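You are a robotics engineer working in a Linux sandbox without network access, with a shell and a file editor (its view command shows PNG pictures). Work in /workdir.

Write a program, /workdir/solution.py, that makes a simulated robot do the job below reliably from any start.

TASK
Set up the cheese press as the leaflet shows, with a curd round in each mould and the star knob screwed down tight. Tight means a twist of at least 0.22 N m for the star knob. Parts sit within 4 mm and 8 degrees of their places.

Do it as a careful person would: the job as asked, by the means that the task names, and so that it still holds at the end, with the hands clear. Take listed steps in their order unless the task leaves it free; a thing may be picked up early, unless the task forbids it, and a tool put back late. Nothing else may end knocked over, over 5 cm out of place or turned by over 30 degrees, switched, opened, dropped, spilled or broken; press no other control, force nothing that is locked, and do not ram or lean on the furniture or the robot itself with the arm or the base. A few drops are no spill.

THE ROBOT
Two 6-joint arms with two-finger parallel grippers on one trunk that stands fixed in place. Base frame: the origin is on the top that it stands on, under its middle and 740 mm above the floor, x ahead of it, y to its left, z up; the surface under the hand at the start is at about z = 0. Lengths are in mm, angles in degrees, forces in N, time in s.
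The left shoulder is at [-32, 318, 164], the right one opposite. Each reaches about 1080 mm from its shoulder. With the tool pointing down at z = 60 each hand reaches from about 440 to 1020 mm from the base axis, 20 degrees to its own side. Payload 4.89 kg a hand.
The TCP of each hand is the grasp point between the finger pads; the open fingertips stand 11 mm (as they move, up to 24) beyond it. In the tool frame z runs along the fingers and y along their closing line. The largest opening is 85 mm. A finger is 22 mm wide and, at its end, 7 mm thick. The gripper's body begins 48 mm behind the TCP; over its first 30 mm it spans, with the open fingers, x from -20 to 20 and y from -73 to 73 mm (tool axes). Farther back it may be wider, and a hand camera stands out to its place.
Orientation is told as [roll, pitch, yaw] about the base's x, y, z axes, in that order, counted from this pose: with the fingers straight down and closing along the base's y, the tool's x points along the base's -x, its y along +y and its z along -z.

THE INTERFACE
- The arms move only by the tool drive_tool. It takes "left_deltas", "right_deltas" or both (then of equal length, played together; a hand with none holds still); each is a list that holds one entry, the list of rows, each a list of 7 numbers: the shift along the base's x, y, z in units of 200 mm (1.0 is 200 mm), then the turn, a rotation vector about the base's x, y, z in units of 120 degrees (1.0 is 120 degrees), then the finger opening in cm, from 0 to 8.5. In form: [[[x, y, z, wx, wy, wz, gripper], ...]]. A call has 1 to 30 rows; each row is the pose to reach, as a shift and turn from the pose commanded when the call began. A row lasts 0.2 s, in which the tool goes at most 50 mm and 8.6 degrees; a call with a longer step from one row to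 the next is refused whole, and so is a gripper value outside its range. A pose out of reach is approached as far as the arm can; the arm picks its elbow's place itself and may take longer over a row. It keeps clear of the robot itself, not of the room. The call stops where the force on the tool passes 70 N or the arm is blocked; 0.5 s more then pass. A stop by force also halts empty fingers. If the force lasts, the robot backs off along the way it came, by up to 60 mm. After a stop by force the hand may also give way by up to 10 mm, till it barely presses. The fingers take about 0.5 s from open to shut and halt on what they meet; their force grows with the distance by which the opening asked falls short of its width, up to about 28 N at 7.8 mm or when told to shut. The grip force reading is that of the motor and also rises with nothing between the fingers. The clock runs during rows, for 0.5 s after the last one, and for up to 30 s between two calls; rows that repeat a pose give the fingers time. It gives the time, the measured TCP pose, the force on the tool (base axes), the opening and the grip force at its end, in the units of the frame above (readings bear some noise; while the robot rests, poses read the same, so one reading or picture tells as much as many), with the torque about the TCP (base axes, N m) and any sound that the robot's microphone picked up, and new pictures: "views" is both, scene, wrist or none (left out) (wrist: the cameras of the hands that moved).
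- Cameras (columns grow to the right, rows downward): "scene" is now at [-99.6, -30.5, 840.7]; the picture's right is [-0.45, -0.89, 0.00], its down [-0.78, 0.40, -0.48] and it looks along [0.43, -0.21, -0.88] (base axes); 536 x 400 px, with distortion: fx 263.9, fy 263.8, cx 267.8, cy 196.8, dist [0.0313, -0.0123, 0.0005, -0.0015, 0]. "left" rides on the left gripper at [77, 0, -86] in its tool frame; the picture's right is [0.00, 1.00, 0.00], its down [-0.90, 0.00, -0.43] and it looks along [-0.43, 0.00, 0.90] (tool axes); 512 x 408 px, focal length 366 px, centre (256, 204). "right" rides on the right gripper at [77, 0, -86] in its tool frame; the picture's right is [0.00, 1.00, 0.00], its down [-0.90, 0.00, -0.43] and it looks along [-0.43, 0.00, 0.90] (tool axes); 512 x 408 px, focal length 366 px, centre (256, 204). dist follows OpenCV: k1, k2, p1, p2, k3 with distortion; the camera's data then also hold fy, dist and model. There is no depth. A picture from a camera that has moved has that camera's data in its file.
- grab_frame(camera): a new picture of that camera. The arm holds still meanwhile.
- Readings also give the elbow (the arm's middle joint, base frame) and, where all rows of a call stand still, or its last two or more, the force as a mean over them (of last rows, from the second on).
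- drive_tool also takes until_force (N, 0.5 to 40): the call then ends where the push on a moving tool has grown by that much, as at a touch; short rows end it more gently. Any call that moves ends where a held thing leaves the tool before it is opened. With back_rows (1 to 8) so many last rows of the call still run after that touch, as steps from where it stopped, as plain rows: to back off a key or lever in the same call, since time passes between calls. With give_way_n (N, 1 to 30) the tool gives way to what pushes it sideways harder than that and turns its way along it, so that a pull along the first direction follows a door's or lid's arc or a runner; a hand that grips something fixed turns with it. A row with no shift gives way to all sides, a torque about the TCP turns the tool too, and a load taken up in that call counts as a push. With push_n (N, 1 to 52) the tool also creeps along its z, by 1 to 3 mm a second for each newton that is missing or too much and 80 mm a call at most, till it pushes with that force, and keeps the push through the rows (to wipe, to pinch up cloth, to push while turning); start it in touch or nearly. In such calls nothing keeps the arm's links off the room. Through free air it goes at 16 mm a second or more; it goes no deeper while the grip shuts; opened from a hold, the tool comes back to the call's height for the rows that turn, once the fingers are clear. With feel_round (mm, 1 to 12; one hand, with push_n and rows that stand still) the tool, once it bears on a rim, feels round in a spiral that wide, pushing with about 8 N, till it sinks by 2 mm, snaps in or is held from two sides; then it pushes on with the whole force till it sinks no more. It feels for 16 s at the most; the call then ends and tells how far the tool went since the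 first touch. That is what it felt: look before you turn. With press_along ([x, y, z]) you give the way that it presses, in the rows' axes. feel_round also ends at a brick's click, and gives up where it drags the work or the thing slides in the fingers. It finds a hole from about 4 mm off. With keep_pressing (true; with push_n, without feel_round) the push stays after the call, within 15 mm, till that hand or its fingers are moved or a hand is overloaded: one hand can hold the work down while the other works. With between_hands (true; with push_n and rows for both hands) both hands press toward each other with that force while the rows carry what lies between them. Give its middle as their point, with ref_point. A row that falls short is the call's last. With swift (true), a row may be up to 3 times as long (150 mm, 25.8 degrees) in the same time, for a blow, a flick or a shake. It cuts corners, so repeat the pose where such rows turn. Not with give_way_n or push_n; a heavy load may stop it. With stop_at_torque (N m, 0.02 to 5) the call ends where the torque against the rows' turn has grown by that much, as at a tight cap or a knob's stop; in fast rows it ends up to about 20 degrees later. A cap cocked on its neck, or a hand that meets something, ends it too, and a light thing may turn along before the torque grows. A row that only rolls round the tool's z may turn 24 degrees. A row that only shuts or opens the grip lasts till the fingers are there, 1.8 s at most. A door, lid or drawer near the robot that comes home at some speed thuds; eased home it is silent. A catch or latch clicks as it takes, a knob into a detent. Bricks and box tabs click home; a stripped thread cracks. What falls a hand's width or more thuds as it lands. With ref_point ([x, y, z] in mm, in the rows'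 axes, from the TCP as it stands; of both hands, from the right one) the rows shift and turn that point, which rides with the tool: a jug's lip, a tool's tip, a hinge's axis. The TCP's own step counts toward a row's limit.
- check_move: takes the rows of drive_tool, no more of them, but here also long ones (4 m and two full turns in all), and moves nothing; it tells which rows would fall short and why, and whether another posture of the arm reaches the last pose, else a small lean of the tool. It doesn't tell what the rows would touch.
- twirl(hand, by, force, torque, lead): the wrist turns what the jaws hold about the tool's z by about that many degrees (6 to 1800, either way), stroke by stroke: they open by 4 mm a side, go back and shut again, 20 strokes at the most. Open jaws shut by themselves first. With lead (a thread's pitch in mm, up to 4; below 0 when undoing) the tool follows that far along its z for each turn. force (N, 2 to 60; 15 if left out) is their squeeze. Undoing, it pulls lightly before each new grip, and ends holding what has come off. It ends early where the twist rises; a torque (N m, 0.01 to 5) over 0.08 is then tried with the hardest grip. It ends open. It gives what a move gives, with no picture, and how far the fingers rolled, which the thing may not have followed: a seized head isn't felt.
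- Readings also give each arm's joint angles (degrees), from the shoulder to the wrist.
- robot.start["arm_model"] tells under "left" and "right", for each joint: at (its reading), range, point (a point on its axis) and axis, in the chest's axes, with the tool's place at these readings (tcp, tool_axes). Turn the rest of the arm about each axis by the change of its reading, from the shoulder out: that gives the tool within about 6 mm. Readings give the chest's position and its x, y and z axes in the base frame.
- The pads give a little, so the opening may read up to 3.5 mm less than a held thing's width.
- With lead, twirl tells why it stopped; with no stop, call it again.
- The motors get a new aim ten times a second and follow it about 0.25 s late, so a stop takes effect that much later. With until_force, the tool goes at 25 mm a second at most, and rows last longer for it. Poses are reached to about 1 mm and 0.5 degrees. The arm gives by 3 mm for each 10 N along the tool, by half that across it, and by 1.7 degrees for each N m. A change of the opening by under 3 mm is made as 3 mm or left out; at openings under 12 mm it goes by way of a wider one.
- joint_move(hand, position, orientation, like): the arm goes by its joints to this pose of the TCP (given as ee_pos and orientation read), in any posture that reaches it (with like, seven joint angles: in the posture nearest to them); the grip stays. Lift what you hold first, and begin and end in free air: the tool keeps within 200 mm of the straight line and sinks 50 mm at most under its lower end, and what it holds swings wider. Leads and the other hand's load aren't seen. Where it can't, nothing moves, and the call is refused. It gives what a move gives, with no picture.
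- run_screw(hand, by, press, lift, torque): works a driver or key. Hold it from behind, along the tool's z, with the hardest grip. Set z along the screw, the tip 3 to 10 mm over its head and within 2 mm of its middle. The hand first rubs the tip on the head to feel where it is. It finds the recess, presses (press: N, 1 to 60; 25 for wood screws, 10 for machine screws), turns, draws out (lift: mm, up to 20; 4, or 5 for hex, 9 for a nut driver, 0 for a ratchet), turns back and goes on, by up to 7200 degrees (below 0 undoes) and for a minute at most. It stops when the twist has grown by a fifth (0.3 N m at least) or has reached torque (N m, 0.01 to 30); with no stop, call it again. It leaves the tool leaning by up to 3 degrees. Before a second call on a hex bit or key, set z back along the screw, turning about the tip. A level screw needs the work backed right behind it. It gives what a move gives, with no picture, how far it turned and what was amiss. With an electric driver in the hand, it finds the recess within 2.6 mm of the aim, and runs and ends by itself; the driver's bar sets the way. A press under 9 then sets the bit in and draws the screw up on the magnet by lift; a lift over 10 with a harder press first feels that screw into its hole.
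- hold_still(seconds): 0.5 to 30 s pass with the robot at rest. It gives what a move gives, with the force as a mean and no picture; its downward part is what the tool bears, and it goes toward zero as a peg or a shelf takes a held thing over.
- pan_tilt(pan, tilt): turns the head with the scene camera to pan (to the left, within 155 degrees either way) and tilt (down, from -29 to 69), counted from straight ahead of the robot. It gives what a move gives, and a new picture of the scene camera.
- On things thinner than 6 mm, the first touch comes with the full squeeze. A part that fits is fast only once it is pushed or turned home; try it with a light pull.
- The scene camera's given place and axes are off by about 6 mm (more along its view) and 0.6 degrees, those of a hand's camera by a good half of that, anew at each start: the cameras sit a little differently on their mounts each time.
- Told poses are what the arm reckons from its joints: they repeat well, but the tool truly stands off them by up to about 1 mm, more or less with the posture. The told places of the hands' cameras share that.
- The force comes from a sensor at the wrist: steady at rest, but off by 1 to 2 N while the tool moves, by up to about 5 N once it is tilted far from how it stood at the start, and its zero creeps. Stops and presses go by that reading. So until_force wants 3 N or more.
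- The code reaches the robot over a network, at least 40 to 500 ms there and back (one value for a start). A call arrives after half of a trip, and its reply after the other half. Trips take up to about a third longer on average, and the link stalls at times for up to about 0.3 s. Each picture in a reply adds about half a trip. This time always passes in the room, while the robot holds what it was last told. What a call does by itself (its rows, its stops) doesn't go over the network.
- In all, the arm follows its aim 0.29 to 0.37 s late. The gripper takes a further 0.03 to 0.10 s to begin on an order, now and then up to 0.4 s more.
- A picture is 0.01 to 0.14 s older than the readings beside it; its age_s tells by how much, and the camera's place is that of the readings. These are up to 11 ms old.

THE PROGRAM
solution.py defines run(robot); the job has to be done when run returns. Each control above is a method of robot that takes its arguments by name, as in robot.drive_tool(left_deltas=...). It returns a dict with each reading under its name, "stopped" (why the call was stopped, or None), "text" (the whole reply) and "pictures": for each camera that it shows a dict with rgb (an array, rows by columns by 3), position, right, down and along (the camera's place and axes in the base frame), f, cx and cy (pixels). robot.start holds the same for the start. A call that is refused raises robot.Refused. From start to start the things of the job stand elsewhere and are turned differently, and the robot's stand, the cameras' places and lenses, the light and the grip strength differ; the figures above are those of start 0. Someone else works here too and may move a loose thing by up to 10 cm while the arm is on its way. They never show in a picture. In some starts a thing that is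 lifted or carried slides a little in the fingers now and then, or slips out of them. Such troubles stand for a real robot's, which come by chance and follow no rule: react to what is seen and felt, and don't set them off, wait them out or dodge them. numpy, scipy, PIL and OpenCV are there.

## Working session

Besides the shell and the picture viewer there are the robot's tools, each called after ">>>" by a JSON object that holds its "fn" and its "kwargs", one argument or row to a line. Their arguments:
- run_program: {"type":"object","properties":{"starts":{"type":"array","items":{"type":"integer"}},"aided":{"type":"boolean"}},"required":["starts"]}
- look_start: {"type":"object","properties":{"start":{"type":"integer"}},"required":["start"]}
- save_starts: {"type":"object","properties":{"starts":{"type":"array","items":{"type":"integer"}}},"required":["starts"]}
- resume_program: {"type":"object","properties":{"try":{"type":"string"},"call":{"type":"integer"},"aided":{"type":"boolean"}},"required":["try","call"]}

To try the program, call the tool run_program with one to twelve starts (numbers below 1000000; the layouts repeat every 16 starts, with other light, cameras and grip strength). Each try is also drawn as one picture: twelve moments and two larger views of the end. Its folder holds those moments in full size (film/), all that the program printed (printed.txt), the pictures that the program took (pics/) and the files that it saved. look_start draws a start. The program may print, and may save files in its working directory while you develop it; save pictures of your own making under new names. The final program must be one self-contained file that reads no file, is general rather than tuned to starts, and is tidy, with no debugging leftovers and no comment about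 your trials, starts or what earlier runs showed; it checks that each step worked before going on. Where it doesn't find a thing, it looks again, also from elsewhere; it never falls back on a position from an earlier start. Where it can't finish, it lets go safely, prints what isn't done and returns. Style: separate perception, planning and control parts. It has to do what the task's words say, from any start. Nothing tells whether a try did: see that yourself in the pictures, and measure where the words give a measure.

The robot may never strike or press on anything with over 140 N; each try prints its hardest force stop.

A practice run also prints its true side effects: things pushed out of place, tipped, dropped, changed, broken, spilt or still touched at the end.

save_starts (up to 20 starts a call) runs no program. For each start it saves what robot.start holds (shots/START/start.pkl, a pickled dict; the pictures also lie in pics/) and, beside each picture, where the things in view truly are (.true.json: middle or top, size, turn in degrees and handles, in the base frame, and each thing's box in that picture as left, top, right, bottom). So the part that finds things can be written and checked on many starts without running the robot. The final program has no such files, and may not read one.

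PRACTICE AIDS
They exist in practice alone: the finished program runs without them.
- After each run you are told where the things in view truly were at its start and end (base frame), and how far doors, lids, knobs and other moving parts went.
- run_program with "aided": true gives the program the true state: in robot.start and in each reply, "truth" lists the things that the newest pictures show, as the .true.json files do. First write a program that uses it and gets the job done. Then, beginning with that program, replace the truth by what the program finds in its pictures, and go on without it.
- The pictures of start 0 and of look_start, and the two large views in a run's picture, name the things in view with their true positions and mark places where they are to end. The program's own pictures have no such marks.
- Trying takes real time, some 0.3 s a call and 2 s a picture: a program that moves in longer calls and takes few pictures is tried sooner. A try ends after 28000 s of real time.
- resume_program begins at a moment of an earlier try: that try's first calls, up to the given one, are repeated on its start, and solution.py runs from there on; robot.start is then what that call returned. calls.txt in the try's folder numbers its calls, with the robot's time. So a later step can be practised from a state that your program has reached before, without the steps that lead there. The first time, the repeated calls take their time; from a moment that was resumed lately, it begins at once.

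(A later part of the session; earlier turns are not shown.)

```bash
cd /workdir/dev/src; cat 30_grasp.py 32_press.py 40_control.py
```

```text
# =============================================================================
# PLANNING: grasps, and the ways to and from them
# =============================================================================

def grip_rule(width, pinch, lowest, approaches, hold, release, most_tilt, sites=((0, 0, 0, 0),)):
    """How a kind is held: its width at the pinch's height, how low the pads go and the openings to use.

    Sites are the x, y and yaw of the hand on the thing, each with a cost.
    """
    return SimpleNamespace(**locals())


PAN_SITES = ([(-32, y, 0, 0) for y in (-44.85, 44.85)] + [(32, y, 0, 8) for y in (-44.85, 44.85)]
             + [(x, 0, 90, 25) for x in (-99.8, 99.8)])
BAR_SITES = [(0, 0, 0, 0), (-30, 0, 0, 14), (-64, 0, 0, 24), (64, 0, 0, 28)]
GRIPS = {"pan": grip_rule(2.3, 15, 5.5, (8,), 0, 8, 15, PAN_SITES),
         "mould": grip_rule(58, 46, 32, (76, 66), 50, 67, 45),
         "curd": grip_rule(48, 42, 36, (68, 57), 43.5, 57, 15),
         "follower": grip_rule(24, 28, 14, (42, 32), 14, 36, 45),
         "bar": grip_rule(34, 12, 6, (48, 41), 24, 44, 45, BAR_SITES),
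         "spring": grip_rule(19, 21, 8, (34, 26), 11, 29, 45),
         "washer": grip_rule(28, 8, 1.8, (42, 35), 18, 36, 15),
         "knob": grip_rule(45, 16, 4, (62, 54), 35, 56, 30)}
PAD_HALF_WIDTH = 11.0
WAY_SHARES = np.array([0.0, 0.07, 0.17, 0.32, 0.52, 0.75, 1.0])
GOOD_MERIT, POOR_MERIT = 52.0, 5.0
RUN_UP = 11.0
STRETCHED_ELBOW = 26.0


def grasps(kind, lying=False):
    """Tool poses in a thing's frame with their tilts and costs, the cheapest first."""
    rule, result = GRIPS[kind], []
    for tilt in (45, -45, 90) if lying else range(-rule.most_tilt, rule.most_tilt + 1, 15):
        sine, cosine = abs(np.sin(np.radians(tilt))), np.cos(np.radians(tilt))
        if lying:
            pinch, depth = SHAPES[kind][:, 6].max() / 2, min(10, (rule.width / 2 - 1.2 - PAD_HALF_WIDTH * cosine) / sine)
        else:
            pinch, depth = rule.pinch, (rule.pinch - rule.lowest - PAD_HALF_WIDTH * sine) / cosine
        for x, y, yaw, cost in rule.sites:
            pose = standing(x, y, pinch, yaw) @ pointing_down(0, tilt) @ shift(z=depth - finger_reach(rule.width))
            result.append(SimpleNamespace(pose=pose, tilt=tilt, cost=cost + 0.6 * abs(tilt)))
    return sorted(result, key=lambda grasp: grasp.cost)


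def yaws(step):
    return np.array([turn(z=yaw) for yaw in np.arange(0, 360, step)])


def twins(thing):
    """Turns of a thing's frame that leave it looking the same."""
    turns = yaws(SYMMETRY.get(thing.kind, 15))
    if is_lying(thing) and thing.kind in ("spring", "curd"):
        return np.vstack([turns, shift(z=SHAPES[thing.kind][:, 6].max()) @ turn(x=180) @ turns])
    return turns


def exits(end, load, clear_of=None):
    """Straight moves, with their costs, from a grasp into free air. They lie in the plane between the fingers.

    Off a thing that reaches up to a given height, the move is upright.
    """
    *ends, radius = load.capsule()
    rise = max((clear_of or LOW_TRAVEL) + 12 + radius - moved(end, np.array(ends))[:, 2].min(), LOW_TRAVEL + 32 - end[2, 3])
    if clear_of:
        return [(rise * UP, 0.0)]
    closing = end[:3, 1]
    up = unit(UP - closing * closing[2])
    ahead = np.cross(closing, up)
    lean = np.round(np.degrees(np.arctan2(-end[:3, 2] @ ahead, -end[:3, 2] @ up)))
    angles = {0.0, lean, *np.clip([lean - 35, lean + 35], -50, 50)}
    return [(rise / up[2] * (up + np.tan(np.radians(angle)) * ahead), 0.25 * abs(angle)) for angle in angles]


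class Planner:
    """Finds which hand can take a thing where, and how."""

    def __init__(self, room):
        self.room = room
        self.failed = {hand: np.zeros((0, 6)) for hand in HANDS}

    @contextmanager
    def trying(self, hand, way):
        """Holds any trouble that comes up against a way, so that others are preferred afterwards."""
        try:
            yield
        except Trouble:
            self.failed[hand] = np.vstack([self.failed[hand], way.joints[0]])
            raise

    def distrust(self, hand, joints):
        return 12 * (joint_distance(joints, self.failed[hand]) < 120).sum(axis=-1)

    def best_way(self, space, poses, load, openings, near, clear_of=None):
        """The best straight way between free air and the grasp of a load in one of some poses, or None."""
        ends = poses @ inverse(load.pose)
        level = (np.abs(ends[:, 2, 1]) < 0.25) & (ends[:, 2, 2] < -0.65)
        ways = [SimpleNamespace(end=end, out=out, cost=cost) for end in ends[level] for out, cost in exits(end, load, clear_of)]
        if not ways:
            return None
        tools = np.array([[shift(*(share * way.out)) @ way.end for share in WAY_SHARES] for way in ways])
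        joints = joint_angles(space.hand, tools).reshape(len(ways), -1, 6)
        rows = np.flatnonzero(within_limits(joints).all(axis=1))
        if not len(rows):
            return None
        margins = space.way_margins(joints[rows], openings[0], load)
        hopes = margins / 2 + 24 - joint_distance(joints[rows, -1], near) / 150 - [ways[row].cost for row in rows]
        hopes -= (STRETCHED_ELBOW - joints[rows, :, 2].min(axis=1)).clip(0)
        hopes -= self.distrust(space.hand, joints[rows, :1])
        best = None
        for hope, row in sorted(zip(hopes[margins > 0], rows[margins > 0]), reverse=True):
            for opening, cost in zip(openings, (0, 10)):
                if best and hope - cost <= best.merit:
                    break
                gap = space.hand_gap(tools[row], hand_slabs(GRIPS[load.kind].width, opening))
                if gap > 1.5 and not clear_of:
                    gap = min(gap, 2 * space.load_gap(tools[row, 1:], load))
                merit = hope - cost - 2 * max(0.0, 12 - gap)
                if gap > 1.5 and (best is None or merit > best.merit):
                    best = SimpleNamespace(**vars(ways[row]), joints=joints[row], opening=opening, merit=merit, gap=gap)
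        return best

    def pick(self, space, thing, grasp, near):
        load = Thing(thing.kind, inverse(grasp.pose))
        return self.best_way(space, thing.pose @ twins(thing), load, GRIPS[thing.kind].approaches, near)

    def place(self, space, load, goal, near):
        return self.best_way(space, goal.poses, load, [GRIPS[load.kind].release], near, goal.clear_of)

    def direct(self, thing, goal, postures, instead_of=None):
        """The best plan to take a thing straight to a goal, or None."""
        spaces, best = [Space(self.room, hand, [instead_of or thing]) for hand in HANDS], None
        for grasp in grasps(thing.kind, is_lying(thing)):
            if best and best.merit > GOOD_MERIT - grasp.cost + 8 * (grasp.cost == best.grasp.cost):
                break
            for space in spaces if thing.kind != "knob" or not grasp.tilt else ():
                pick = self.pick(space, thing, grasp, postures[space.hand])
                place = pick and self.place(space, Thing(thing.kind, inverse(grasp.pose)), goal, pick.joints[-1])
                if place and (best is None or pick.merit + place.merit - grasp.cost > best.merit):
                    best = SimpleNamespace(thing=thing, hand=space.hand, grasp=grasp, pick=pick, place=place, goal=goal,
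                                           merit=pick.merit + place.merit - grasp.cost)
        return best

    def rests(self, kind, hands, attitude, without=()):
        """Goals on the bare table with room for a thing in some attitude, the handiest for some hands first."""
        spots, size = at_height(self.room.bare_cells, 0.0), SKINS[kind][:, 0].max()
        room = cKDTree(self.room.obstacles(without).data[:, :2]).query(spots[:, :2])[0]
        room = np.minimum(room, self.room.within_edges(spots).min(axis=1) - 30) - size
        reaches = np.array([np.linalg.norm((spots - FOOT[hand])[:, :2], axis=1) for hand in hands])
        costs = (np.abs(reaches - 560) - 180).clip(0).sum(axis=0) + 3 * (70 - room).clip(0)
        costs += 0.15 * np.linalg.norm(spots - self.room.all("base")[0].pose[:3, 3], axis=1)
        order = np.argsort(costs)
        return [SimpleNamespace(poses=shift(*spot) @ yaws(15) @ attitude, clear_of=None, side=None)
                for spot in spots[order][room[order] > 15][:12]]

    def staged(self, thing, goal, postures):
        """A plan to set a thing down where it is easier to take, or None."""
        spaces = {hand: Space(self.room, hand, [thing]) for hand in HANDS}
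        plain = Thing(thing.kind, inverse(grasps(thing.kind)[0].pose))
        takers = [hand for hand in HANDS if self.place(spaces[hand], plain, goal, postures[hand])]
        picks = [(pick.merit - grasp.cost, hand, grasp, pick) for grasp in grasps(thing.kind, is_lying(thing)) for hand in HANDS
                 for pick in [self.pick(spaces[hand], thing, grasp, postures[hand])] if pick]
        for merit, hand, grasp, pick in sorted(picks, key=lambda entry: -entry[0])[:4]:
            load, stays_lying = Thing(thing.kind, inverse(grasp.pose)), grasp.tilt == 90
            attitude = shift(*-thing.middle[:2], -thing.points()[:, 2].min()) @ pick.end @ load.pose if stays_lying else np.eye(4)
            for rest in self.rests(thing.kind, {hand, hand if hand in takers else OTHER[hand]}, attitude, [thing]):
                place = self.place(spaces[hand], load, rest, pick.joints[-1])
                if place and (stays_lying or self.direct(Thing(thing.kind, place.end @ load.pose), goal, postures, thing)):
                    return SimpleNamespace(thing=thing, hand=hand, grasp=grasp, pick=pick, place=place, goal=rest, merit=merit)
        return None

    def stroke(self, space, thing, heading, length, yaw):
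        """The way down behind a thing for shut fingers that then push it some length along a heading, or None."""
        along, points = turn(z=heading)[:3, 0], thing.points()
        start = thing.middle - along * (dot(thing.middle - points, along).max() + RUN_UP + PAD_HALF_WIDTH)
        end = shift(*start[:2], points[:, 2].min() + 3 + finger_reach(0.0)) @ pointing_down(heading + yaw)
        way = SimpleNamespace(end=end, out=(LOW_TRAVEL + 50 - end[2, 3]) * UP, push=(length + RUN_UP) * along, opening=0.0)
        tools = np.array([shift(*(push + share * way.out)) @ end
                          for push in np.linspace(way.push, 0, 4) for share in WAY_SHARES[::2]])
        joints = joint_angles(space.hand, tools)
        if not within_limits(joints).all() or space.way_margins(joints[None], 0.0)[0] < 0:
            return None
        way.joints, way.gap = joints[-4:], space.hand_gap(tools, hand_slabs(0.0))
        way.merit = min(way.gap, 12.0) - self.distrust(space.hand, way.joints[0])
        return way if way.gap > 1.5 else None

    def pushed(self, thing, goal, postures):
        """A plan to push a thing away from what keeps the fingers from getting round it, or None."""
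        spaces = [Space(self.room, hand, [thing]) for hand in HANDS]
        headings = np.arange(0, 360, 90 if SYMMETRY.get(thing.kind) == 180 else 30) + yaw_of(thing.pose)
        for length, heading in lattice([35.0, 60.0, 90.0], headings):
            track = [Thing(thing.kind, shift(*turn(z=heading)[:3, 0] * gone) @ thing.pose) for gone in np.linspace(0, length, 6)]
            gaps = [spaces[0].thing_gap(passing) for passing in track]
            if min(gaps) < min(gaps[0], 5.0) - 2 or self.room.within_edges(track[-1].points()).min() < 30:
                continue
            plans = [SimpleNamespace(thing=thing, hand=space.hand, pick=way, goal=None, merit=way.merit)
                     for space in spaces for yaw in (0, 90, -90) if (way := self.stroke(space, thing, heading, length, yaw))]
            if plans and self.direct(track[-1], goal, postures, thing):
                return max(plans, key=lambda plan: plan.merit)
        return None
# =============================================================================
# PLANNING: what goes where on the press
# =============================================================================

STEPS = ("pan", "mould", "mould", "curd", "curd", "follower", "follower", "bar", "spring", "washer", "knob")
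SEAT_HEIGHT = {"pan": 25.0, "mould": 29.0, "curd": 32.5, "follower": 78.5,
               "bar": 112.5, "spring": 128.5, "washer": 158.5, "knob": 167.0}
ENTRY_HEIGHT = {"mould": 37.0, "curd": 85.0, "follower": 85.0}
RELEASE_ABOVE_SEAT = {"curd": 20.5, "knob": 8.0}


class Press:
    """The base and the parts that are on it so far."""

    def __init__(self):
        self.base = None
        self.parts = {}
        self.in_doubt = False

    def sides(self, kind):
        """The free places for a kind: either side of the post, or on it."""
        return [side for side in ((-1, 1) if STEPS.count(kind) == 2 else (0,)) if (kind, side) not in self.parts]

    def guides(self, kind, side):
        """The things that a part has to fit onto or into."""
        if kind == "mould":
            return [self.parts["pan", 0]]
        if kind in ("curd", "follower"):
            return [self.parts["mould", side]]
        return [self.base] + ([self.parts["follower", -1], self.parts["follower", 1]] if kind == "bar" else [])

    def seat(self, kind, side):
        """The pose in which a part belongs."""
        guides = self.guides(kind, side)
        x, y, _ = moved(guides[0].pose, np.array([side * SEAT_OFFSET * (kind == "mould"), 0.0, 0.0]))
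        yaw = yaw_of(self.base.pose)
        if kind == "bar":
            along = guides[2].pose[:2, 3] - guides[1].pose[:2, 3]
            yaw = np.degrees(np.arctan2(along[1], along[0]))
        return standing(x, y, self.base.pose[2, 3] + SEAT_HEIGHT[kind], yaw)

    def goal(self, kind, side):
        """The poses in which the hand may let go of a part."""
        pose = shift(z=RELEASE_ABOVE_SEAT.get(kind, 0.0)) @ self.seat(kind, side)
        return SimpleNamespace(poses=pose @ yaws(180 if kind in ("pan", "bar") else 15), clear_of=POST_TOP, side=side)
# =============================================================================
# CONTROL
# =============================================================================

class Arms:
    """Moves the two arms and keeps their latest readings."""

    def __init__(self, robot):
        self.robot, self.reading = robot, robot.start
        self.opening, self.shortfalls = dict.fromkeys(HANDS, WIDE_OPEN), 0
        self.optics = {camera: Optics(picture, self.pose(camera) if camera in HANDS else np.eye(4))
                       for camera, picture in robot.start["pictures"].items()}

    def call(self, control, **arguments):
        try:
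            self.reading = {**self.reading, "stopped": None, **getattr(self.robot, control)(**arguments)}
        except self.robot.Refused as refusal:
            raise Trouble(f"{control} was refused: {refusal}") from refusal
        return self.reading

    def pose(self, hand):
        pose = shift(*self.reading[hand + "_ee_pos"])
        pose[:3, :3] = Rotation.from_euler("xyz", self.reading[hand + "_orientation"], degrees=True).as_matrix()
        return pose @ pointing_down()

    def joints(self, hand):
        return np.delete(np.array(self.reading[hand + "_joint angles"], float), 2)

    def width(self, hand):
        return self.reading[hand + "_grip_width"]

    def squeeze(self, hand):
        return self.reading[hand + "_grasp_force"]

    def drive(self, hand, poses, **options):
        """One call that takes the tool through poses. Tells why it was stopped, if it was."""
        start = self.pose(hand)
        rows = np.column_stack([(poses[:, :3, 3] - start[:3, 3]) / 200, turn_between(start, poses) / 120,
                                np.full(len(poses), self.opening[hand] / 10)])
        return self.call("drive_tool", **{hand + "_deltas": [rows.tolist()]}, **options)["stopped"]

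    def play(self, hand, poses):
        """Takes the tool through any number of poses, and checks that it got there."""
        while len(poses):
            swings = np.linalg.norm(turn_between(np.concatenate([[self.pose(hand)], poses[:-1]]), poses), axis=1)
            count = min(30, np.searchsorted(np.cumsum(swings), 165.0))
            stopped = self.drive(hand, poses[:count])
            if stopped:
                raise Trouble(f"the {hand} arm was stopped: {stopped}")
            self.check_arrival(hand, poses[count - 1])
            poses = poses[count:]

    def check_arrival(self, hand, wanted):
        reached = self.pose(hand)
        if np.linalg.norm((reached - wanted)[:3, 3]) > 4 or np.linalg.norm(turn_between(reached, wanted)) > 2.5:
            self.shortfalls += 1
            raise FellShort(f"the {hand} arm fell short")

    def line(self, hand, pose, step=45.0):
        self.play(hand, steps_between(self.pose(hand), pose, step))

    def feel(self, hand, pose, force, step=5.0):
        """Goes slowly towards a pose until the hand is pushed with a force. Tells how far off it then is."""
        poses = steps_between(self.pose(hand), pose, step)
        for first in range(0, len(poses), 30):
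            if self.drive(hand, poses[first:first + 30], until_force=force):
                return np.linalg.norm((self.pose(hand) - pose)[:3, 3])
        self.check_arrival(hand, pose)
        return 0.0

    def feel_round(self, hand, radius, force=8.0):
        """Feels in a spiral for the hole that the load bears beside, and pushes it down into it."""
        self.drive(hand, self.pose(hand)[None], feel_round=radius, push_n=force, press_along=[0, 0, -1])

    def follow(self, hand, postures):
        """Goes through postures in straight joint moves."""
        legs = [np.linspace(one, other, int(joint_distance(one, other) / 2) + 2)
                for one, other in zip(postures, postures[1:])]
        tools = tool_poses(hand, np.vstack(legs))
        rows = np.maximum(np.linalg.norm(np.diff(tools[:, :3, 3], axis=0), axis=1) / 42,
                          np.linalg.norm(turn_between(tools[:-1], tools[1:]), axis=1) / 7.4).cumsum()
        eased = np.concatenate([[0.4], np.arange(1.1, rows[-1] - 0.4), [rows[-1] - 0.4]]).clip(0, rows[-1])
        self.play(hand, tools[np.append(np.searchsorted(rows, np.sort(eased)) + 1, -1)])

    def grip(self, hand, opening):
        self.opening[hand] = float(np.clip(opening, 0, WIDE_OPEN))
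        self.drive(hand, self.pose(hand)[None])

    def twirl(self, hand, angle, torque, lead):
        """Turns what is between the fingers, and ends with them open. Tells why it stopped early, if it did."""
        stopped = self.call("twirl", hand=hand, by=angle, force=25, torque=torque, lead=lead)["stopped"]
        self.opening[hand] = self.width(hand)
        return stopped

    def surroundings(self, hand):
        """What of the robot may stand in a camera's view."""
        links = [some(arm_capsules(arm, self.joints(arm)), slice(0, 5 if arm == hand else None)) for arm in HANDS]
        return [(ones[0], others[0], radii) for ones, others, radii in links]

    def view(self, camera):
        """The view in the latest reply."""
        hand = {"tool": self.pose(camera), "opening": self.width(camera)} if camera in HANDS else {}
        return self.optics[camera].view(self.reading["pictures"][camera], capsules=self.surroundings(camera), **hand)

    def look(self, hand):
        self.call("grab_frame", camera=hand)
        return self.view(hand)

    def look_round(self, pan, tilt):
        self.call("pan_tilt", pan=pan, tilt=tilt)
        return self.view("scene")
```

```bash
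cd /workdir/dev/src; cat 45_moves.py 50_scout.py 55_handle.py
```

```text
def densely(postures, step=80.0):
    """Postures all along the straight joint moves through some postures."""
    return np.vstack([np.linspace(one, other, int(joint_distance(one, other) / step) + 2)
                      for one, other in zip(postures, postures[1:])])


def busy_postures(hand):
    """Postures all over the middle of the table, where both arms work."""
    joints = joint_angles(hand, np.array([shift(x, y, 200) @ pointing_down(yaw)
                                          for x, y, yaw in lattice([300, 600], [-200, 0, 200], [-60, 60])]))
    return joints[np.isfinite(joints).all(axis=1)]


class Mover:
    """Takes the arms about the room, and each one out of the other's way."""

    def __init__(self, arms, room):
        self.arms, self.room = arms, room
        self.load = dict.fromkeys(HANDS)

    def space(self, hand, without=()):
        return Space(self.room, hand, without, self.arms.joints(OTHER[hand]))

    def route(self, space, goal, caution=0.0):
        hand = space.hand
        return space.route(self.arms.joints(hand), goal, self.arms.opening[hand], self.load[hand], caution)

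    def go(self, hand, goal):
        """Takes an arm to a posture, round the other arm as that stands."""
        for caution in (0.0, 12.0, 24.0):
            if joint_distance(self.arms.joints(hand), goal) < 2:
                return
            try:
                return self.arms.follow(hand, self.route(self.space(hand), goal, caution))
            except FellShort:
                note("fell short", hand, self.arms.joints(hand), self.arms.joints(OTHER[hand]), goal)
        raise FellShort(f"the {hand} arm did not get through")

    def travel(self, hand, goal):
        """Takes an arm to a posture, with the other arm folded away first if it is in the way."""
        self.make_room(hand, densely(self.route(Space(self.room, hand), goal)))
        self.go(hand, goal)

    def lift_clear(self, hand):
        """Raises a hand well above the press, or as far towards that as there is room."""
        pose = self.arms.pose(hand)
        joints = joint_angles(hand, np.array([shift(z=z) @ pose for z in (100, 60, 30)]))
        free = joints[self.space(hand).travel_margins(joints, self.arms.opening[hand]) > 5]
        if pose[2, 3] < POST_TOP + 140 and len(free):
            self.go(hand, free[0])

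    def make_room(self, hand, postures):
        """Folds the other arm away if it stands too near to postures of this one; after shortfalls, farther."""
        other, wanted = OTHER[hand], arm_capsules(hand, postures, WIDE_OPEN, self.load[hand])
        now = self.arms.joints(other)
        gap, enough = arm_gaps(other, now[None], wanted)[0], min(44 + 8 * self.arms.shortfalls, 76)
        if gap > enough:
            return
        rests = folded(np.arange(-160.0, 161.0, 16.0), [np.clip(now[5], -120, 120)])
        rests = rests[self.space(other).travel_margins(rests, self.arms.opening[other], self.load[other]) > 5]
        gaps = arm_gaps(other, rests, wanted)
        merits = 25 * gaps.clip(None, enough + 4) + 3 * gaps.clip(None, 90) + arm_gaps(other, rests, arm_capsules(hand, busy_postures(hand))).clip(None, 120)
        order = np.argsort(joint_distance(rests, now) / 40 + 3 * (rests[:, 0] - 10).clip(0) - merits)
        for rest in rests[order][gaps[order] > gap + 10][:3]:
            try:
                note("rest", other, rest, round(gap))
                return self.go(other, rest)
            except Trouble as trouble:
                print(f"A rest was left out: {trouble}.")
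class Scout:
    """Looks the table over with the cameras and fills the room with what it finds."""

    def __init__(self, arms, mover):
        self.arms, self.mover, self.room = arms, mover, mover.room

    def view_from(self, hand, posture):
        """A list of the view from a posture; it is empty if the arm cannot get there."""
        try:
            self.mover.go(hand, posture)
        except Trouble as trouble:
            print(f"A viewpoint was left out: {trouble}.")
            return []
        return [self.arms.look(hand)]

    def tour(self, hand, survey, least_gain):
        """One hand's pictures from high up."""
        views = []
        self.mover.make_room(hand, busy_postures(hand))
        survey.prepare(hand, self.arms.joints(OTHER[hand]))
        while (posture := survey.next_posture(self.arms.joints(hand), least_gain)) is not None:
            for view in self.view_from(hand, posture):
                survey.note(view)
                views.append(view)
        return views

    def lacking(self):
        return [kind for kind, (count, _) in INVENTORY.items()
                if kind not in SUPPORTS and len(self.room.all(kind)) < count]

    def survey(self, overviews):
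        """Looks, and looks again from elsewhere, until nothing is lacking. Then maps the rest of the table."""
        survey, views = Survey(self.room, self.arms.optics), {hand: [] for hand in HANDS}
        for view in overviews:
            survey.note(view, worth=0.0)
        for least_gain in (7.0, 1.2, 0.4):
            for hand in HANDS:
                views[hand] += self.tour(hand, survey, least_gain)
            table = take_stock(self.room, views["left"] + views["right"], overviews)
            for hand in filter(views.get, HANDS):
                self.arms.optics[hand].mount = calibrate(views[hand], self.room.things)
            if not self.lacking():
                break
            survey.need = np.maximum(survey.need, 0.03)
        self.room.clutter, self.room.bare_cells = table.clutter(self.room.things), table.open_cells()
        if self.room.all("leaflet"):
            self.room.travel_height = LOW_TRAVEL

    def views_from(self, hand, postures):
        """The views from some postures, taken in turn from the nearer end."""
        if len(postures):
            self.mover.make_room(hand, densely(np.vstack([self.arms.joints(hand), postures])))
        order = -1 if self.arms.joints(hand)[5] > 0 else 1
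        return [view for posture in postures[::order] for view in self.view_from(hand, posture)]

    def calibrate(self, hand):
        """Finds exactly where a hand's camera sits, from views all round a large thing."""
        views = self.views_from(hand, calibration_postures(Space(self.room, hand), self.room.things))
        if len(views) > 2:
            self.arms.optics[hand].mount = calibrate(views, self.room.things)

    def close_views(self, thing):
        """Up to three views of a thing from near by, taken with the hand that gets round it best."""
        rounds = {hand: postures_round(Space(self.room, hand), thing) for hand in HANDS}
        hand = max(HANDS, key=lambda hand: len(rounds[hand]))
        return self.views_from(hand, thinned(rounds[hand], 3))

    def find(self, place, first_hand):
        """Looks for what is lacking, first near a place and then all over the table."""
        survey, views = Survey(self.room, self.arms.optics), []
        distances = np.linalg.norm((survey.cells - place)[:, :2], axis=1)
        for radius in (150.0, 400.0, np.inf):
            survey.need = np.where(distances < radius, np.maximum(survey.need * bool(views), 0.3), 0.0)
            for hand in (first_hand, OTHER[first_hand]):
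                more = self.tour(hand, survey, 1.5)
                views += more
                if more:
                    count = len(self.room.things)
                    take_stock(self.room, views)
                    for thing in self.room.things[count:]:
                        locate(thing, views, self.room.things, reach=20.0)
                    note("find", radius, hand, len(views), self.lacking())
                if not self.lacking():
                    return
CURD_SQUEEZE = 1.2


class Handler:
    """Takes things, keeps an eye on them in the fingers and sets them down."""

    def __init__(self, arms, mover, planner):
        self.arms, self.mover, self.room, self.planner = arms, mover, mover.room, planner
        self.way_back = dict.fromkeys(HANDS)
        self.last_loss = None

    def held(self, hand):
        load = self.mover.load[hand]
        return Thing(load.kind, self.arms.pose(hand) @ load.pose)

    def go_in(self, hand, hover):
        """Goes to where a straight way down begins, and keeps that place to come back to."""
        self.arms.line(hand, hover)
        self.way_back[hand] = hover[:3, 3]

    def come_out(self, hand):
        """Goes back along the straight way, if the hand is on one, as far as the arm reaches."""
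        if self.way_back[hand] is not None:
            pose = self.arms.pose(hand)
            with suppress(FellShort):
                self.arms.line(hand, shift(*(self.way_back[hand] - pose[:3, 3])) @ pose, 18.0)
            self.way_back[hand] = None

    def forget(self, hand, thing):
        """Notes that a thing has to be looked for."""
        self.last_loss = thing.middle, hand
        if thing in self.room.things:
            self.room.things.remove(thing)

    def reach(self, plan):
        """Brings the fingers down at a thing. Gives their pose on it, or None if the plan no longer fits."""
        arms, hand, thing = self.arms, plan.hand, plan.thing
        arms.opening[hand] = plan.pick.opening
        self.mover.travel(hand, plan.pick.joints[-1])
        grasp, planned = inverse(thing.pose) @ plan.pick.end, thing.points()
        if not locate(thing, [arms.look(hand)], self.room.things):
            self.forget(hand, thing)
            raise Trouble(f"the {thing.kind} is not where it was seen")
        change = np.linalg.norm(thing.points() - planned, axis=1).max()
        note("hover", thing.kind, round(change, 1), thing.pose[:3, 3], round(tilt_of(thing.pose), 1))
        if change > np.clip(plan.pick.gap - 1.5, 2.0, 6.0):
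            return None
        self.go_in(hand, shift(*plan.pick.out) @ thing.pose @ grasp)
        if arms.feel(hand, thing.pose @ grasp, 5.0) > 2.0:
            raise Trouble(f"the hand was stopped on its way to the {thing.kind}")
        return grasp

    def push(self, plan):
        """Pushes a thing gently along the table with the fingers shut."""
        hand, stroke = plan.hand, plan.pick.push
        self.mover.make_room(hand, plan.pick.joints)
        if self.reach(plan) is None:
            return
        left = self.arms.feel(hand, shift(*stroke) @ self.arms.pose(hand), 8.0)
        gone = unit(stroke) * max(0.0, np.linalg.norm(stroke) - left - RUN_UP)
        plan.thing.pose, self.way_back[hand] = shift(*gone) @ plan.thing.pose, self.way_back[hand] + gone
        self.come_out(hand)
        if left > 10:
            raise Trouble(f"the {plan.thing.kind} did not slide")

    def take(self, plan):
        """Grips a thing. Tells if it did, rather than finding that the plan no longer fits."""
        arms, hand, thing = self.arms, plan.hand, plan.thing
        self.mover.make_room(hand, np.vstack([plan.pick.joints, plan.place.joints]))
        grasp = self.reach(plan)
        if grasp is None:
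            return False
        if not is_still_there(thing, arms.look(hand), self.room.things):
            raise Trouble(f"the {thing.kind} is not between the fingers")
        in_hand = inverse(arms.pose(hand)) @ thing.pose @ grasp @ inverse(plan.grasp.pose)
        self.close_on(hand, thing.kind)
        if not self.width_fits(hand, thing.kind):
            width = arms.width(hand)
            arms.grip(hand, plan.pick.opening)
            raise Trouble(f"the fingers closed to {width:.0f} mm on the {thing.kind}")
        self.room.things.remove(thing)
        self.mover.load[hand] = Thing(thing.kind, shift(y=(inverse(plan.grasp.pose) - in_hand)[1, 3]) @ in_hand)
        return True

    def close_on(self, hand, kind):
        """Closes the fingers on a thing. A curd is squeezed in the smallest steps, and no harder than it takes."""
        hold = GRIPS[kind].hold
        for opening in hold + 3.0 * np.arange(3, -3, -1) if kind == "curd" else [hold]:
            self.arms.grip(hand, opening)
            if opening <= hold and self.arms.squeeze(hand) > CURD_SQUEEZE:
                return

    def width_fits(self, hand, kind):
        rule = GRIPS[kind]
        least = rule.hold - 8 if kind == "curd" else max(1.2, rule.width - 4.5)
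        return least < self.arms.width(hand) < rule.width + 3

    def check_load(self, hand):
        """Measures how the load sits in the fingers, and gives the view. A load that is gone is forgotten."""
        load, view = self.mover.load[hand], self.arms.look(hand)
        share, pose = place_in_hand(load, view)
        if share < 0.25 or not self.width_fits(hand, load.kind):
            self.forget(hand, self.let_go(hand))
            raise Trouble(f"the {load.kind} has slipped out of the fingers")
        load.pose = pose
        return view

    def way_to(self, hand, goal):
        """The straight way down to a goal for the load as it sits now, or None."""
        return self.planner.place(Space(self.room, hand), self.mover.load[hand], goal, self.arms.joints(hand))

    def let_go(self, hand):
        """Opens the fingers and gives the thing that was held."""
        thing = self.held(hand)
        self.arms.grip(hand, max(GRIPS[thing.kind].release, self.arms.opening[hand]))
        self.mover.load[hand] = None
        return thing

    def set_down(self, hand, goals):
        """Sets the load down at the first of some goals on the table that it can be taken to."""
        arms, load = self.arms, self.mover.load[hand]
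        way = next(filter(None, (self.way_to(hand, goal) for goal in goals)), None)
        if way is None:
            raise Trouble(f"there is no room to set the {load.kind} down")
        pose = way.end @ load.pose
        with self.planner.trying(hand, way):
            self.mover.travel(hand, way.joints[-1])
            self.check_load(hand)
            end = pose @ inverse(load.pose)
            self.go_in(hand, shift(*way.out) @ end)
            if arms.feel(hand, shift(*10 * unit(way.out)) @ end, 4.0) > 2.0:
                raise Trouble(f"something is in the way of the {load.kind}")
            arms.feel(hand, shift(z=-2.0) @ end, 3.0, 1.5)
        self.room.add(Thing(self.let_go(hand).kind, pose))
        self.come_out(hand)

    def free(self, hand):
        """Gets a hand out into free air, and sets down on the table whatever it holds."""
        self.come_out(hand)
        load = self.mover.load[hand]
        if load:
            self.check_load(hand)
            self.set_down(hand, self.planner.rests(load.kind, [hand], np.eye(4)))


TIGHT = 0.35
THREAD_LEAD = 1.5


class Fitter:
    """Puts held parts into the press."""

    def __init__(self, handler, scout, press):
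        self.handler, self.scout, self.press = handler, scout, press
        self.arms, self.mover, self.room = handler.arms, handler.mover, handler.room

    def find_guides(self, hand, guides, view):
        """Measures where the things are that the load has to fit."""
        others, before = self.room.things + [self.handler.held(hand)], [guide.pose for guide in guides]
        spreads = [upright_spread(guide.kind, 3.0, 0.5, 0.05) for guide in guides]
        shares = fit(guides, spreads, [view], others, COARSE_TO_FINE)
        note("guides", np.round(shares, 2).tolist(), [(guide.pose - pose)[:3, 3] for guide, pose in zip(guides, before)])
        for guide, share, pose in zip(guides, shares, before):
            guide.pose = guide.pose if share > GOOD_SHARE else pose
        if shares[0] <= GOOD_SHARE:
            self.press.in_doubt = True
            raise Trouble(f"the {guides[0].kind} is not as it was")

    def insert(self, hand, side):
        """Takes the load to the press, lowers it onto its seat and lets go."""
        handler, press, load = self.handler, self.press, self.mover.load[hand]
        guides, way = press.guides(load.kind, side), handler.way_to(hand, press.goal(load.kind, side))
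        if way is None or load.kind == "knob" and way.end[2, 2] > -0.995:
            raise Trouble(f"the {load.kind} sits badly in the fingers")
        twin = turn(z=yaw_of(inverse(press.seat(load.kind, side)) @ way.end @ load.pose))
        with handler.planner.trying(hand, way):
            self.mover.make_room(hand, way.joints)
            hover = shift(*way.out) @ way.end
            self.mover.travel(hand, viewing_posture(self.mover.space(hand), hover, load, guides, self.arms.optics[hand]))
            self.find_guides(hand, guides, handler.check_load(hand))
            self.seat_load(hand, press.seat(load.kind, side) @ twin, way.out[2])
        if load.kind == "knob":
            self.tighten(hand)
        handler.let_go(hand)
        handler.come_out(hand)

    def seat_load(self, hand, seat, rise):
        """Brings the load down onto a seat from so high above where it is let go, slowly where it may catch."""
        arms, load = self.arms, self.mover.load[hand]
        entry = ENTRY_HEIGHT.get(load.kind, POST_TOP) - SEAT_HEIGHT[load.kind]
        last = RELEASE_ABOVE_SEAT.get(load.kind, 0.0)

        def above(height):
            return shift(z=height) @ seat @ inverse(load.pose)

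        self.handler.go_in(hand, above(last + rise))
        if arms.feel(hand, above(entry + 10), 5.0) > 2.0:
            raise Trouble(f"something is in the way of the {load.kind}")
        self.handler.check_load(hand)
        arms.line(hand, above(entry + 5))
        self.lower(hand, seat, max(entry - 9, last), 1.5)
        if entry - 9 > last + 10:
            self.lower(hand, seat, last + 10, 5.0)
        self.lower(hand, seat, last, 1.5, overshoot=0.0 if load.kind == "curd" else 2.0)

    def lower(self, hand, seat, height, step, overshoot=0.0):
        """Lowers the load straight down to a height above its seat, feeling round where it catches."""
        def still_to_go():
            return self.handler.held(hand).pose[2, 3] - seat[2, 3] - height

        kind = self.mover.load[hand].kind
        for attempts_left in (2, 1, 0):
            if still_to_go() + overshoot > 0.5:
                self.arms.feel(hand, shift(z=-still_to_go() - overshoot) @ self.arms.pose(hand), 3.0 + step, step)
            note("lowered", height, round(still_to_go(), 1))
            if still_to_go() < (5.0 if kind in ("pan", "curd") else 3.0):
                return
            if kind == "curd" or not attempts_left:
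                raise Trouble(f"the {kind} does not go in")
            self.arms.feel_round(hand, 4.0)

    def tighten(self, hand):
        """Screws the knob down until the twist has twice risen to what is tight."""
        arms, post, stops = self.arms, self.press.base.pose[:2, 3], 0
        for angle in (360, *[1800] * 8):
            stopped = arms.twirl(hand, angle, TIGHT, THREAD_LEAD)
            stops = stops + 1 if stopped and "torque asked" in stopped else 0
            if stops == 2:
                return
            pose = arms.pose(hand)
            arms.line(hand, shift(*post, pose[2, 3]) @ pointing_down(yaw_of(pose) + 180))
        raise Trouble("the knob does not get tight")

    def confirm(self, hand, kind, side):
        """Looks, if need be twice, whether a part that was let go over the press sits in its place, and enters it."""
        seat, things = self.press.seat(kind, side), self.room.things
        if np.linalg.norm((self.arms.pose(hand) - seat)[:2, 3]) > 130:
            return False
        part = seated_part(kind, seat, [self.arms.look(hand)], things)
        if part is None and (views := self.scout.close_views(Thing(kind, seat))):
            part = seated_part(kind, seat, views, things)
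        if part:
            self.room.add(part)
            self.press.parts[kind, side] = part
        return part is not None

    def find_press(self):
        """Finds the base again, and moves the parts on it along with it."""
        base, before = self.press.base, self.press.base.pose
        views = self.scout.close_views(base)
        if not views or not locate(base, views, [base]):
            raise Trouble("the press base was not found again")
        for part in self.press.parts.values():
            part.pose = base.pose @ inverse(before) @ part.pose
        self.press.in_doubt = False
```

```bash
cd /workdir/dev/src; cat 60_job.py; cd ..; cat log.py build.py mkresume.py n.sh t16.py t15.py
```

```text
# =============================================================================
# THE JOB
# =============================================================================

ATTEMPTS = 14


class Job:
    """Sets up the press, step by step."""

    def __init__(self, robot):
        self.arms, self.press = Arms(robot), Press()
        self.room = self.mover = self.planner = self.scout = self.handler = self.fitter = None

    def prepare(self):
        """Finds the table and everything on it, and where the hands' cameras sit."""
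        overviews = [self.arms.view("scene")]
        for hand in HANDS:
            pose = self.arms.pose(hand)
            self.arms.line(hand, shift(z=max(0.0, 340 - pose[2, 3])) @ pose)
        overviews += [self.arms.look_round(pan, 55) for pan in (-60, 55)]
        self.equip(Room(find_table(overviews)))
        self.scout.survey(overviews)
        if not self.room.all("base"):
            raise Trouble("the press base was not found")
        for hand in HANDS[::-1]:
            self.scout.calibrate(hand)
        self.press.base = self.room.all("base")[0]

    def equip(self, room):
        self.room, self.mover, self.planner = room, Mover(self.arms, room), Planner(room)
        self.scout, self.handler = Scout(self.arms, self.mover), Handler(self.arms, self.mover, self.planner)
        self.fitter = Fitter(self.handler, self.scout, self.press)

    def loose(self, kind):
        """The parts of a kind that lie on the table. What has gone missing is looked for first."""
        def known():
            return [thing for thing in self.room.all(kind) if thing not in self.press.parts.values()]

        if self.handler.last_loss or not known():
            place, hand = self.handler.last_loss or (self.press.base.middle, HANDS[0])
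            self.handler.last_loss = None
            self.scout.find(place, hand)
        if not known():
            raise Trouble(f"the {kind} was not found")
        return known()

    def plan(self, kind):
        """The best plan to take a part to the press, or else to a handier place. Failing both, takes a closer look."""
        parts, postures = self.loose(kind), {hand: self.arms.joints(hand) for hand in HANDS}
        tasks = [(part, self.press.goal(kind, side)) for part in parts for side in self.press.sides(kind)]
        plans = []
        for way in (self.planner.direct, self.planner.staged, self.planner.pushed):
            if all(plan.merit < POOR_MERIT for plan in plans):
                plans += [plan for part, goal in tasks if (plan := way(part, goal, postures))]
        if plans:
            return max(plans, key=lambda plan: plan.merit)
        for part in parts:
            views = self.scout.close_views(part)
            if views and not locate(part, views, self.room.things):
                self.handler.forget(HANDS[0], part)
        raise Trouble(f"no hand can take the {kind} as it was seen")

    def deliver(self, plan):
        """Takes a gripped part to its goal. Tells whether it then sits in the press."""
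        handler, hand, kind, side = self.handler, plan.hand, plan.thing.kind, plan.goal.side
        for _ in range(3):
            with reporting():
                handler.come_out(hand)
                handler.check_load(hand)
                if side is None:
                    handler.set_down(hand, [plan.goal])
                    return False
                self.fitter.insert(hand, side)
            if not self.mover.load[hand] or self.press.in_doubt:
                break
        if self.mover.load[hand] or side is None:
            return False
        handler.come_out(hand)
        place = self.arms.pose(hand)[:3, 3]
        seated = self.fitter.confirm(hand, kind, side)
        handler.last_loss = None if seated else (place, hand)
        return seated

    def step(self, kind):
        """Fits one part of a kind."""
        for _ in range(ATTEMPTS):
            with reporting():
                for hand in HANDS:
                    self.handler.free(hand)
                if self.press.in_doubt:
                    self.fitter.find_press()
                plan = self.plan(kind)
                note("plan", kind, plan.hand, *((plan.grasp.tilt, plan.goal.side) if plan.goal else ("push", plan.pick.push)), round(plan.pick.gap), round(plan.merit))
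                with self.planner.trying(plan.hand, plan.pick):
                    taken = self.handler.take(plan) if plan.goal else self.handler.push(plan)
                if taken and self.deliver(plan):
                    return
        raise Trouble(f"the {kind} could not be fitted")

    def do(self):
        self.prepare()
        for kind in STEPS[len(self.press.parts):]:
            self.step(kind)

    def withdraw(self):
        """Sets down whatever is still held, and raises the hands clear of the work."""
        for hand in HANDS if self.handler else ():
            for _ in range(3):
                with reporting():
                    self.handler.free(hand)
                    self.mover.lift_clear(hand)
                    break


@contextmanager
def reporting():
    """Prints any trouble that comes up, and carries on."""
    try:
        yield
    except Trouble as trouble:
        print(f"Setback: {trouble}.")


def run(robot):
    job = Job(robot)
    try:
        job.do()
        print("The press is set up and its knob is tight.")
    except Trouble as trouble:
        print(f"Stopped: {trouble}. Not done: {', '.join(STEPS[len(job.press.parts):])}.")
    job.withdraw()
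import pickle,time,traceback,sys
np.set_printoptions(precision=1,suppress=True,linewidth=220)
LOG=[];STATE={}
def note(*a):
    with open('notes.txt','a') as f: print(STATE.get('t'),*[round(float(x),2) if isinstance(x,(float,np.floating)) else x for x in a],file=f)
_call=Arms.call
def _logged_call(self,control,**arguments):
    STATE['n']=STATE.get('n',0)+1
    o=_call(self,control,**arguments);STATE['t']=f"{STATE['n']}@{o['time_s']:.0f}"
    fr=[f.name for f in traceback.extract_stack()[:-1]]
    if control in('grab_frame','pan_tilt'):
        cam=arguments.get('camera','scene');job=STATE.get('job');room=getattr(job,'room',None);mover=getattr(job,'mover',None)
        tag=[f for f in fr if f not in('look','look_round','<listcomp>')][-1]
        LOG.append(dict(tag=tag,n=STATE['n'],mount=self.optics[cam].mount,reading={k:o[k] for k in o if k not in('pictures','text','arm_model')},
            picture={cam:dict(o['pictures'][cam],rgb=cv2.imencode('.png',o['pictures'][cam]['rgb'])[1])},
            things=[(t.kind,t.pose.copy()) for t in room.things] if room else [],load={h:(l.kind,l.pose.copy()) for h,l in mover.load.items() if l} if mover else {}))
    elif control!='drive_tool': h=arguments.get('hand','right');note('   ',control,arguments,o[h+'_ee_pos'],o[h+'_orientation'],[l for l in o['text'].split('\n') if l and not l.startswith(('time_s','left_','right_','chest','head','truth'))])
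    else:
        h='left' if 'left_deltas' in arguments else 'right';opt={k:v for k,v in arguments.items() if 'deltas' not in k}
        if opt or o['stopped'] or 'grip' in fr[-3:] or o.get('sound'):
            note('      ',fr[-2],opt,'z',o[h+'_ee_pos'][2],'F',o[h+'_wrist_force'],'T',o[h+'_wrist_torque'],'w',o[h+'_grip_width'],o[h+'_grasp_force'],o['stopped'] or '',o.get('sound') or '')
        extra=[l for l in o['text'].split('\n') if l and not l.startswith(('time_s','left_','right_','chest','head','truth')) and 'joints allow' not in l and 'hardest press' not in l]
        if extra and (not o['stopped'] or 'feel_round' in opt): note('      text:',extra)
    return o
Arms.call=_logged_call
_init=Job.__init__
def _job_init(self,robot): STATE['job']=self;_init(self,robot)
Job.__init__=_job_init
_step=Job.step
def _job_step(self,kind,*a,**k):
    r=self.room;p=self.press
    STATE.setdefault('snaps',{})[STATE['n']]=dict(edges=r.edges,things=[(t.kind,t.pose.copy()) for t in r.things],clutter=list(r.clutter),bare=r.bare_cells,height=r.travel_height,
        parts={k:r.things.index(t) for k,t in p.parts.items()},opening=dict(self.arms.opening),
        optics={c:(o.camera_in_tool,vars(o.lens),o.mount,list(o.tables)) for c,o in self.arms.optics.items()})
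    note('STEP',kind)
    return _step(self,kind,*a,**k)
Job.step=_job_step
_print=print
def print(*a,**k):
    if 'file' not in k: note('PRINT',*a)
    _print(*a,**k)
_run=run
def run(robot):
    try: _run(robot)
    except Exception: note(traceback.format_exc());raise
    finally: pickle.dump(LOG,open('log.pkl','wb'));pickle.dump(STATE.get('snaps'),open('snaps.pkl','wb'))
"""build.py [extra files...] : joins dev/src/*.py (and extras) into solution.py ; with -o path to write elsewhere"""
import glob,sys
a=sys.argv[1:];out='/workdir/solution.py'
if '-o' in a: i=a.index('-o');out=a[i+1];del a[i:i+2]
parts=[open(f).read().strip('\n') for f in sorted(glob.glob('/workdir/dev/src/*.py'))+a]
open(out,'w').write('\n\n\n'.join(parts)+'\n')
"""mkresume.py RUN CALL : builds solution.py that restores the snapshot taken at that call (a STEP)"""
import sys,snap,pickle,base64,zlib,os
run,n=sys.argv[1],int(sys.argv[2]);sn=snap.snaps(run);d=sn[n]
if not isinstance(d['clutter'],list): d['clutter']=[d['clutter']]
blob=base64.b64encode(zlib.compress(pickle.dumps(d))).decode()
open('/tmp/res.py','w').write(f'''
import base64,zlib
def _prepare(self):
    d=pickle.loads(zlib.decompress(base64.b64decode("{blob}")))
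    r=Room(d['edges']);r.things=[Thing(k,p) for k,p in d['things']];r.clutter=d['clutter'];r.bare_cells=d['bare'];r.travel_height=d['height']
    self.equip(r);self.press.base=r.all('base')[0];self.press.parts={{k:r.things[i] for k,i in d['parts'].items()}};self.arms.opening=d['opening']
    for c,(cit,lens,mount,tables) in d['optics'].items():
        o=self.arms.optics[c]=Optics.__new__(Optics);o.camera_in_tool,o.lens,o.mount,o.tables=cit,SimpleNamespace(**lens),mount,tables
    STATE['n']={n}
Job.prepare=_prepare
''')
os.system('python3 build.py log.py /tmp/res.py '+' '.join(sys.argv[3:]))
#!/bin/bash
# n.sh run_dir [from-pattern]
sed -n "/${2:-.}/,\$p" /workdir/runs/$1/notes.txt | sed 's/stopped in row \([0-9]*\) ([a-z]* hand): the force on the tool changed by as much as was asked/FS\1/; s/; the commanded pose now.*//; s/np.float64//g; s/array//g; s/  */ /g; s/\[ /[/g' | grep -v "feel {'until_force'.*[0-9] *$" | cut -c1-${3:-200}
"""t16.py run kind n,n,n ... : locate from the logged pose in groups of views"""
import sol as S,numpy as np,data,sys,show
from sol import *
from mont import mont
np.set_printoptions(precision=1,suppress=True,linewidth=200)
S.note=print
run,kind=sys.argv[1:3];ims=[]
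for g in sys.argv[3:]:
    ns=list(map(int,g.split(',')));V=data.load(S,f'/workdir/runs/{run}/log.pkl',lambda l:l['n'] in ns)
    T=[Thing(k,p) for k,p in V[0].log['things']];v=V[0]
    t=min([t for t in T if t.kind==kind],key=lambda t:np.linalg.norm(t.middle-v.tool[:3,3]));b=t.middle
    print(g,locate(t,V,T),b,'->',t.middle,round(tilt_of(t.pose),1),round(yaw_of(t.pose)),'low',round(t.points()[:,2].min(),1))
    ims.append(show.overlay(S,v,[t],T,size=400,pad=25))
mont(ims,4,'../view/a.png',1.0)
"""t15.py run n kind : plans from the logged state"""
import sol as S,numpy as np,snap,sys,time
from sol import *
np.set_printoptions(precision=1,suppress=True,linewidth=200)
S.note=lambda *a:None
run,n,kind=sys.argv[1],int(sys.argv[2]),sys.argv[3]
sn=snap.snaps(run);d=sn[max(k for k in sn if k<=n)];room=snap.room_of(S,d)
L=[l for l in snap.log(run) if l['n']<=n][-1]
placed={k:room.things[i] for k,i in d['parts'].items()}
room.things=[Thing(k,p) for k,p in L['things']]
press=Press();press.base=room.all('base')[0];press.parts={k:min(room.all(k[0]),key=lambda t:np.linalg.norm(t.middle-p.middle)) for k,p in placed.items()}
post={h:snap.joints(L,h) for h in HANDS};pl=Planner(room)
for t in [t for t in room.all(kind) if t not in press.parts.values()]:
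  if len(sys.argv)>4: t.pose=propped_up(t,[o for o in room.things if o is not t],t.middle+1e4*UP).pose
  print(t.middle,round(tilt_of(t.pose),1))
  for way in (pl.direct,pl.staged,pl.pushed):
    t0=time.time();p=way(t,press.goal(kind,press.sides(kind)[0]),post)
    print(way.__name__,round(time.time()-t0,1),p and (p.hand,round(p.merit),round(p.pick.gap,1),p.grasp.tilt if p.goal else p.pick.push,p.pick.joints[0]))
```

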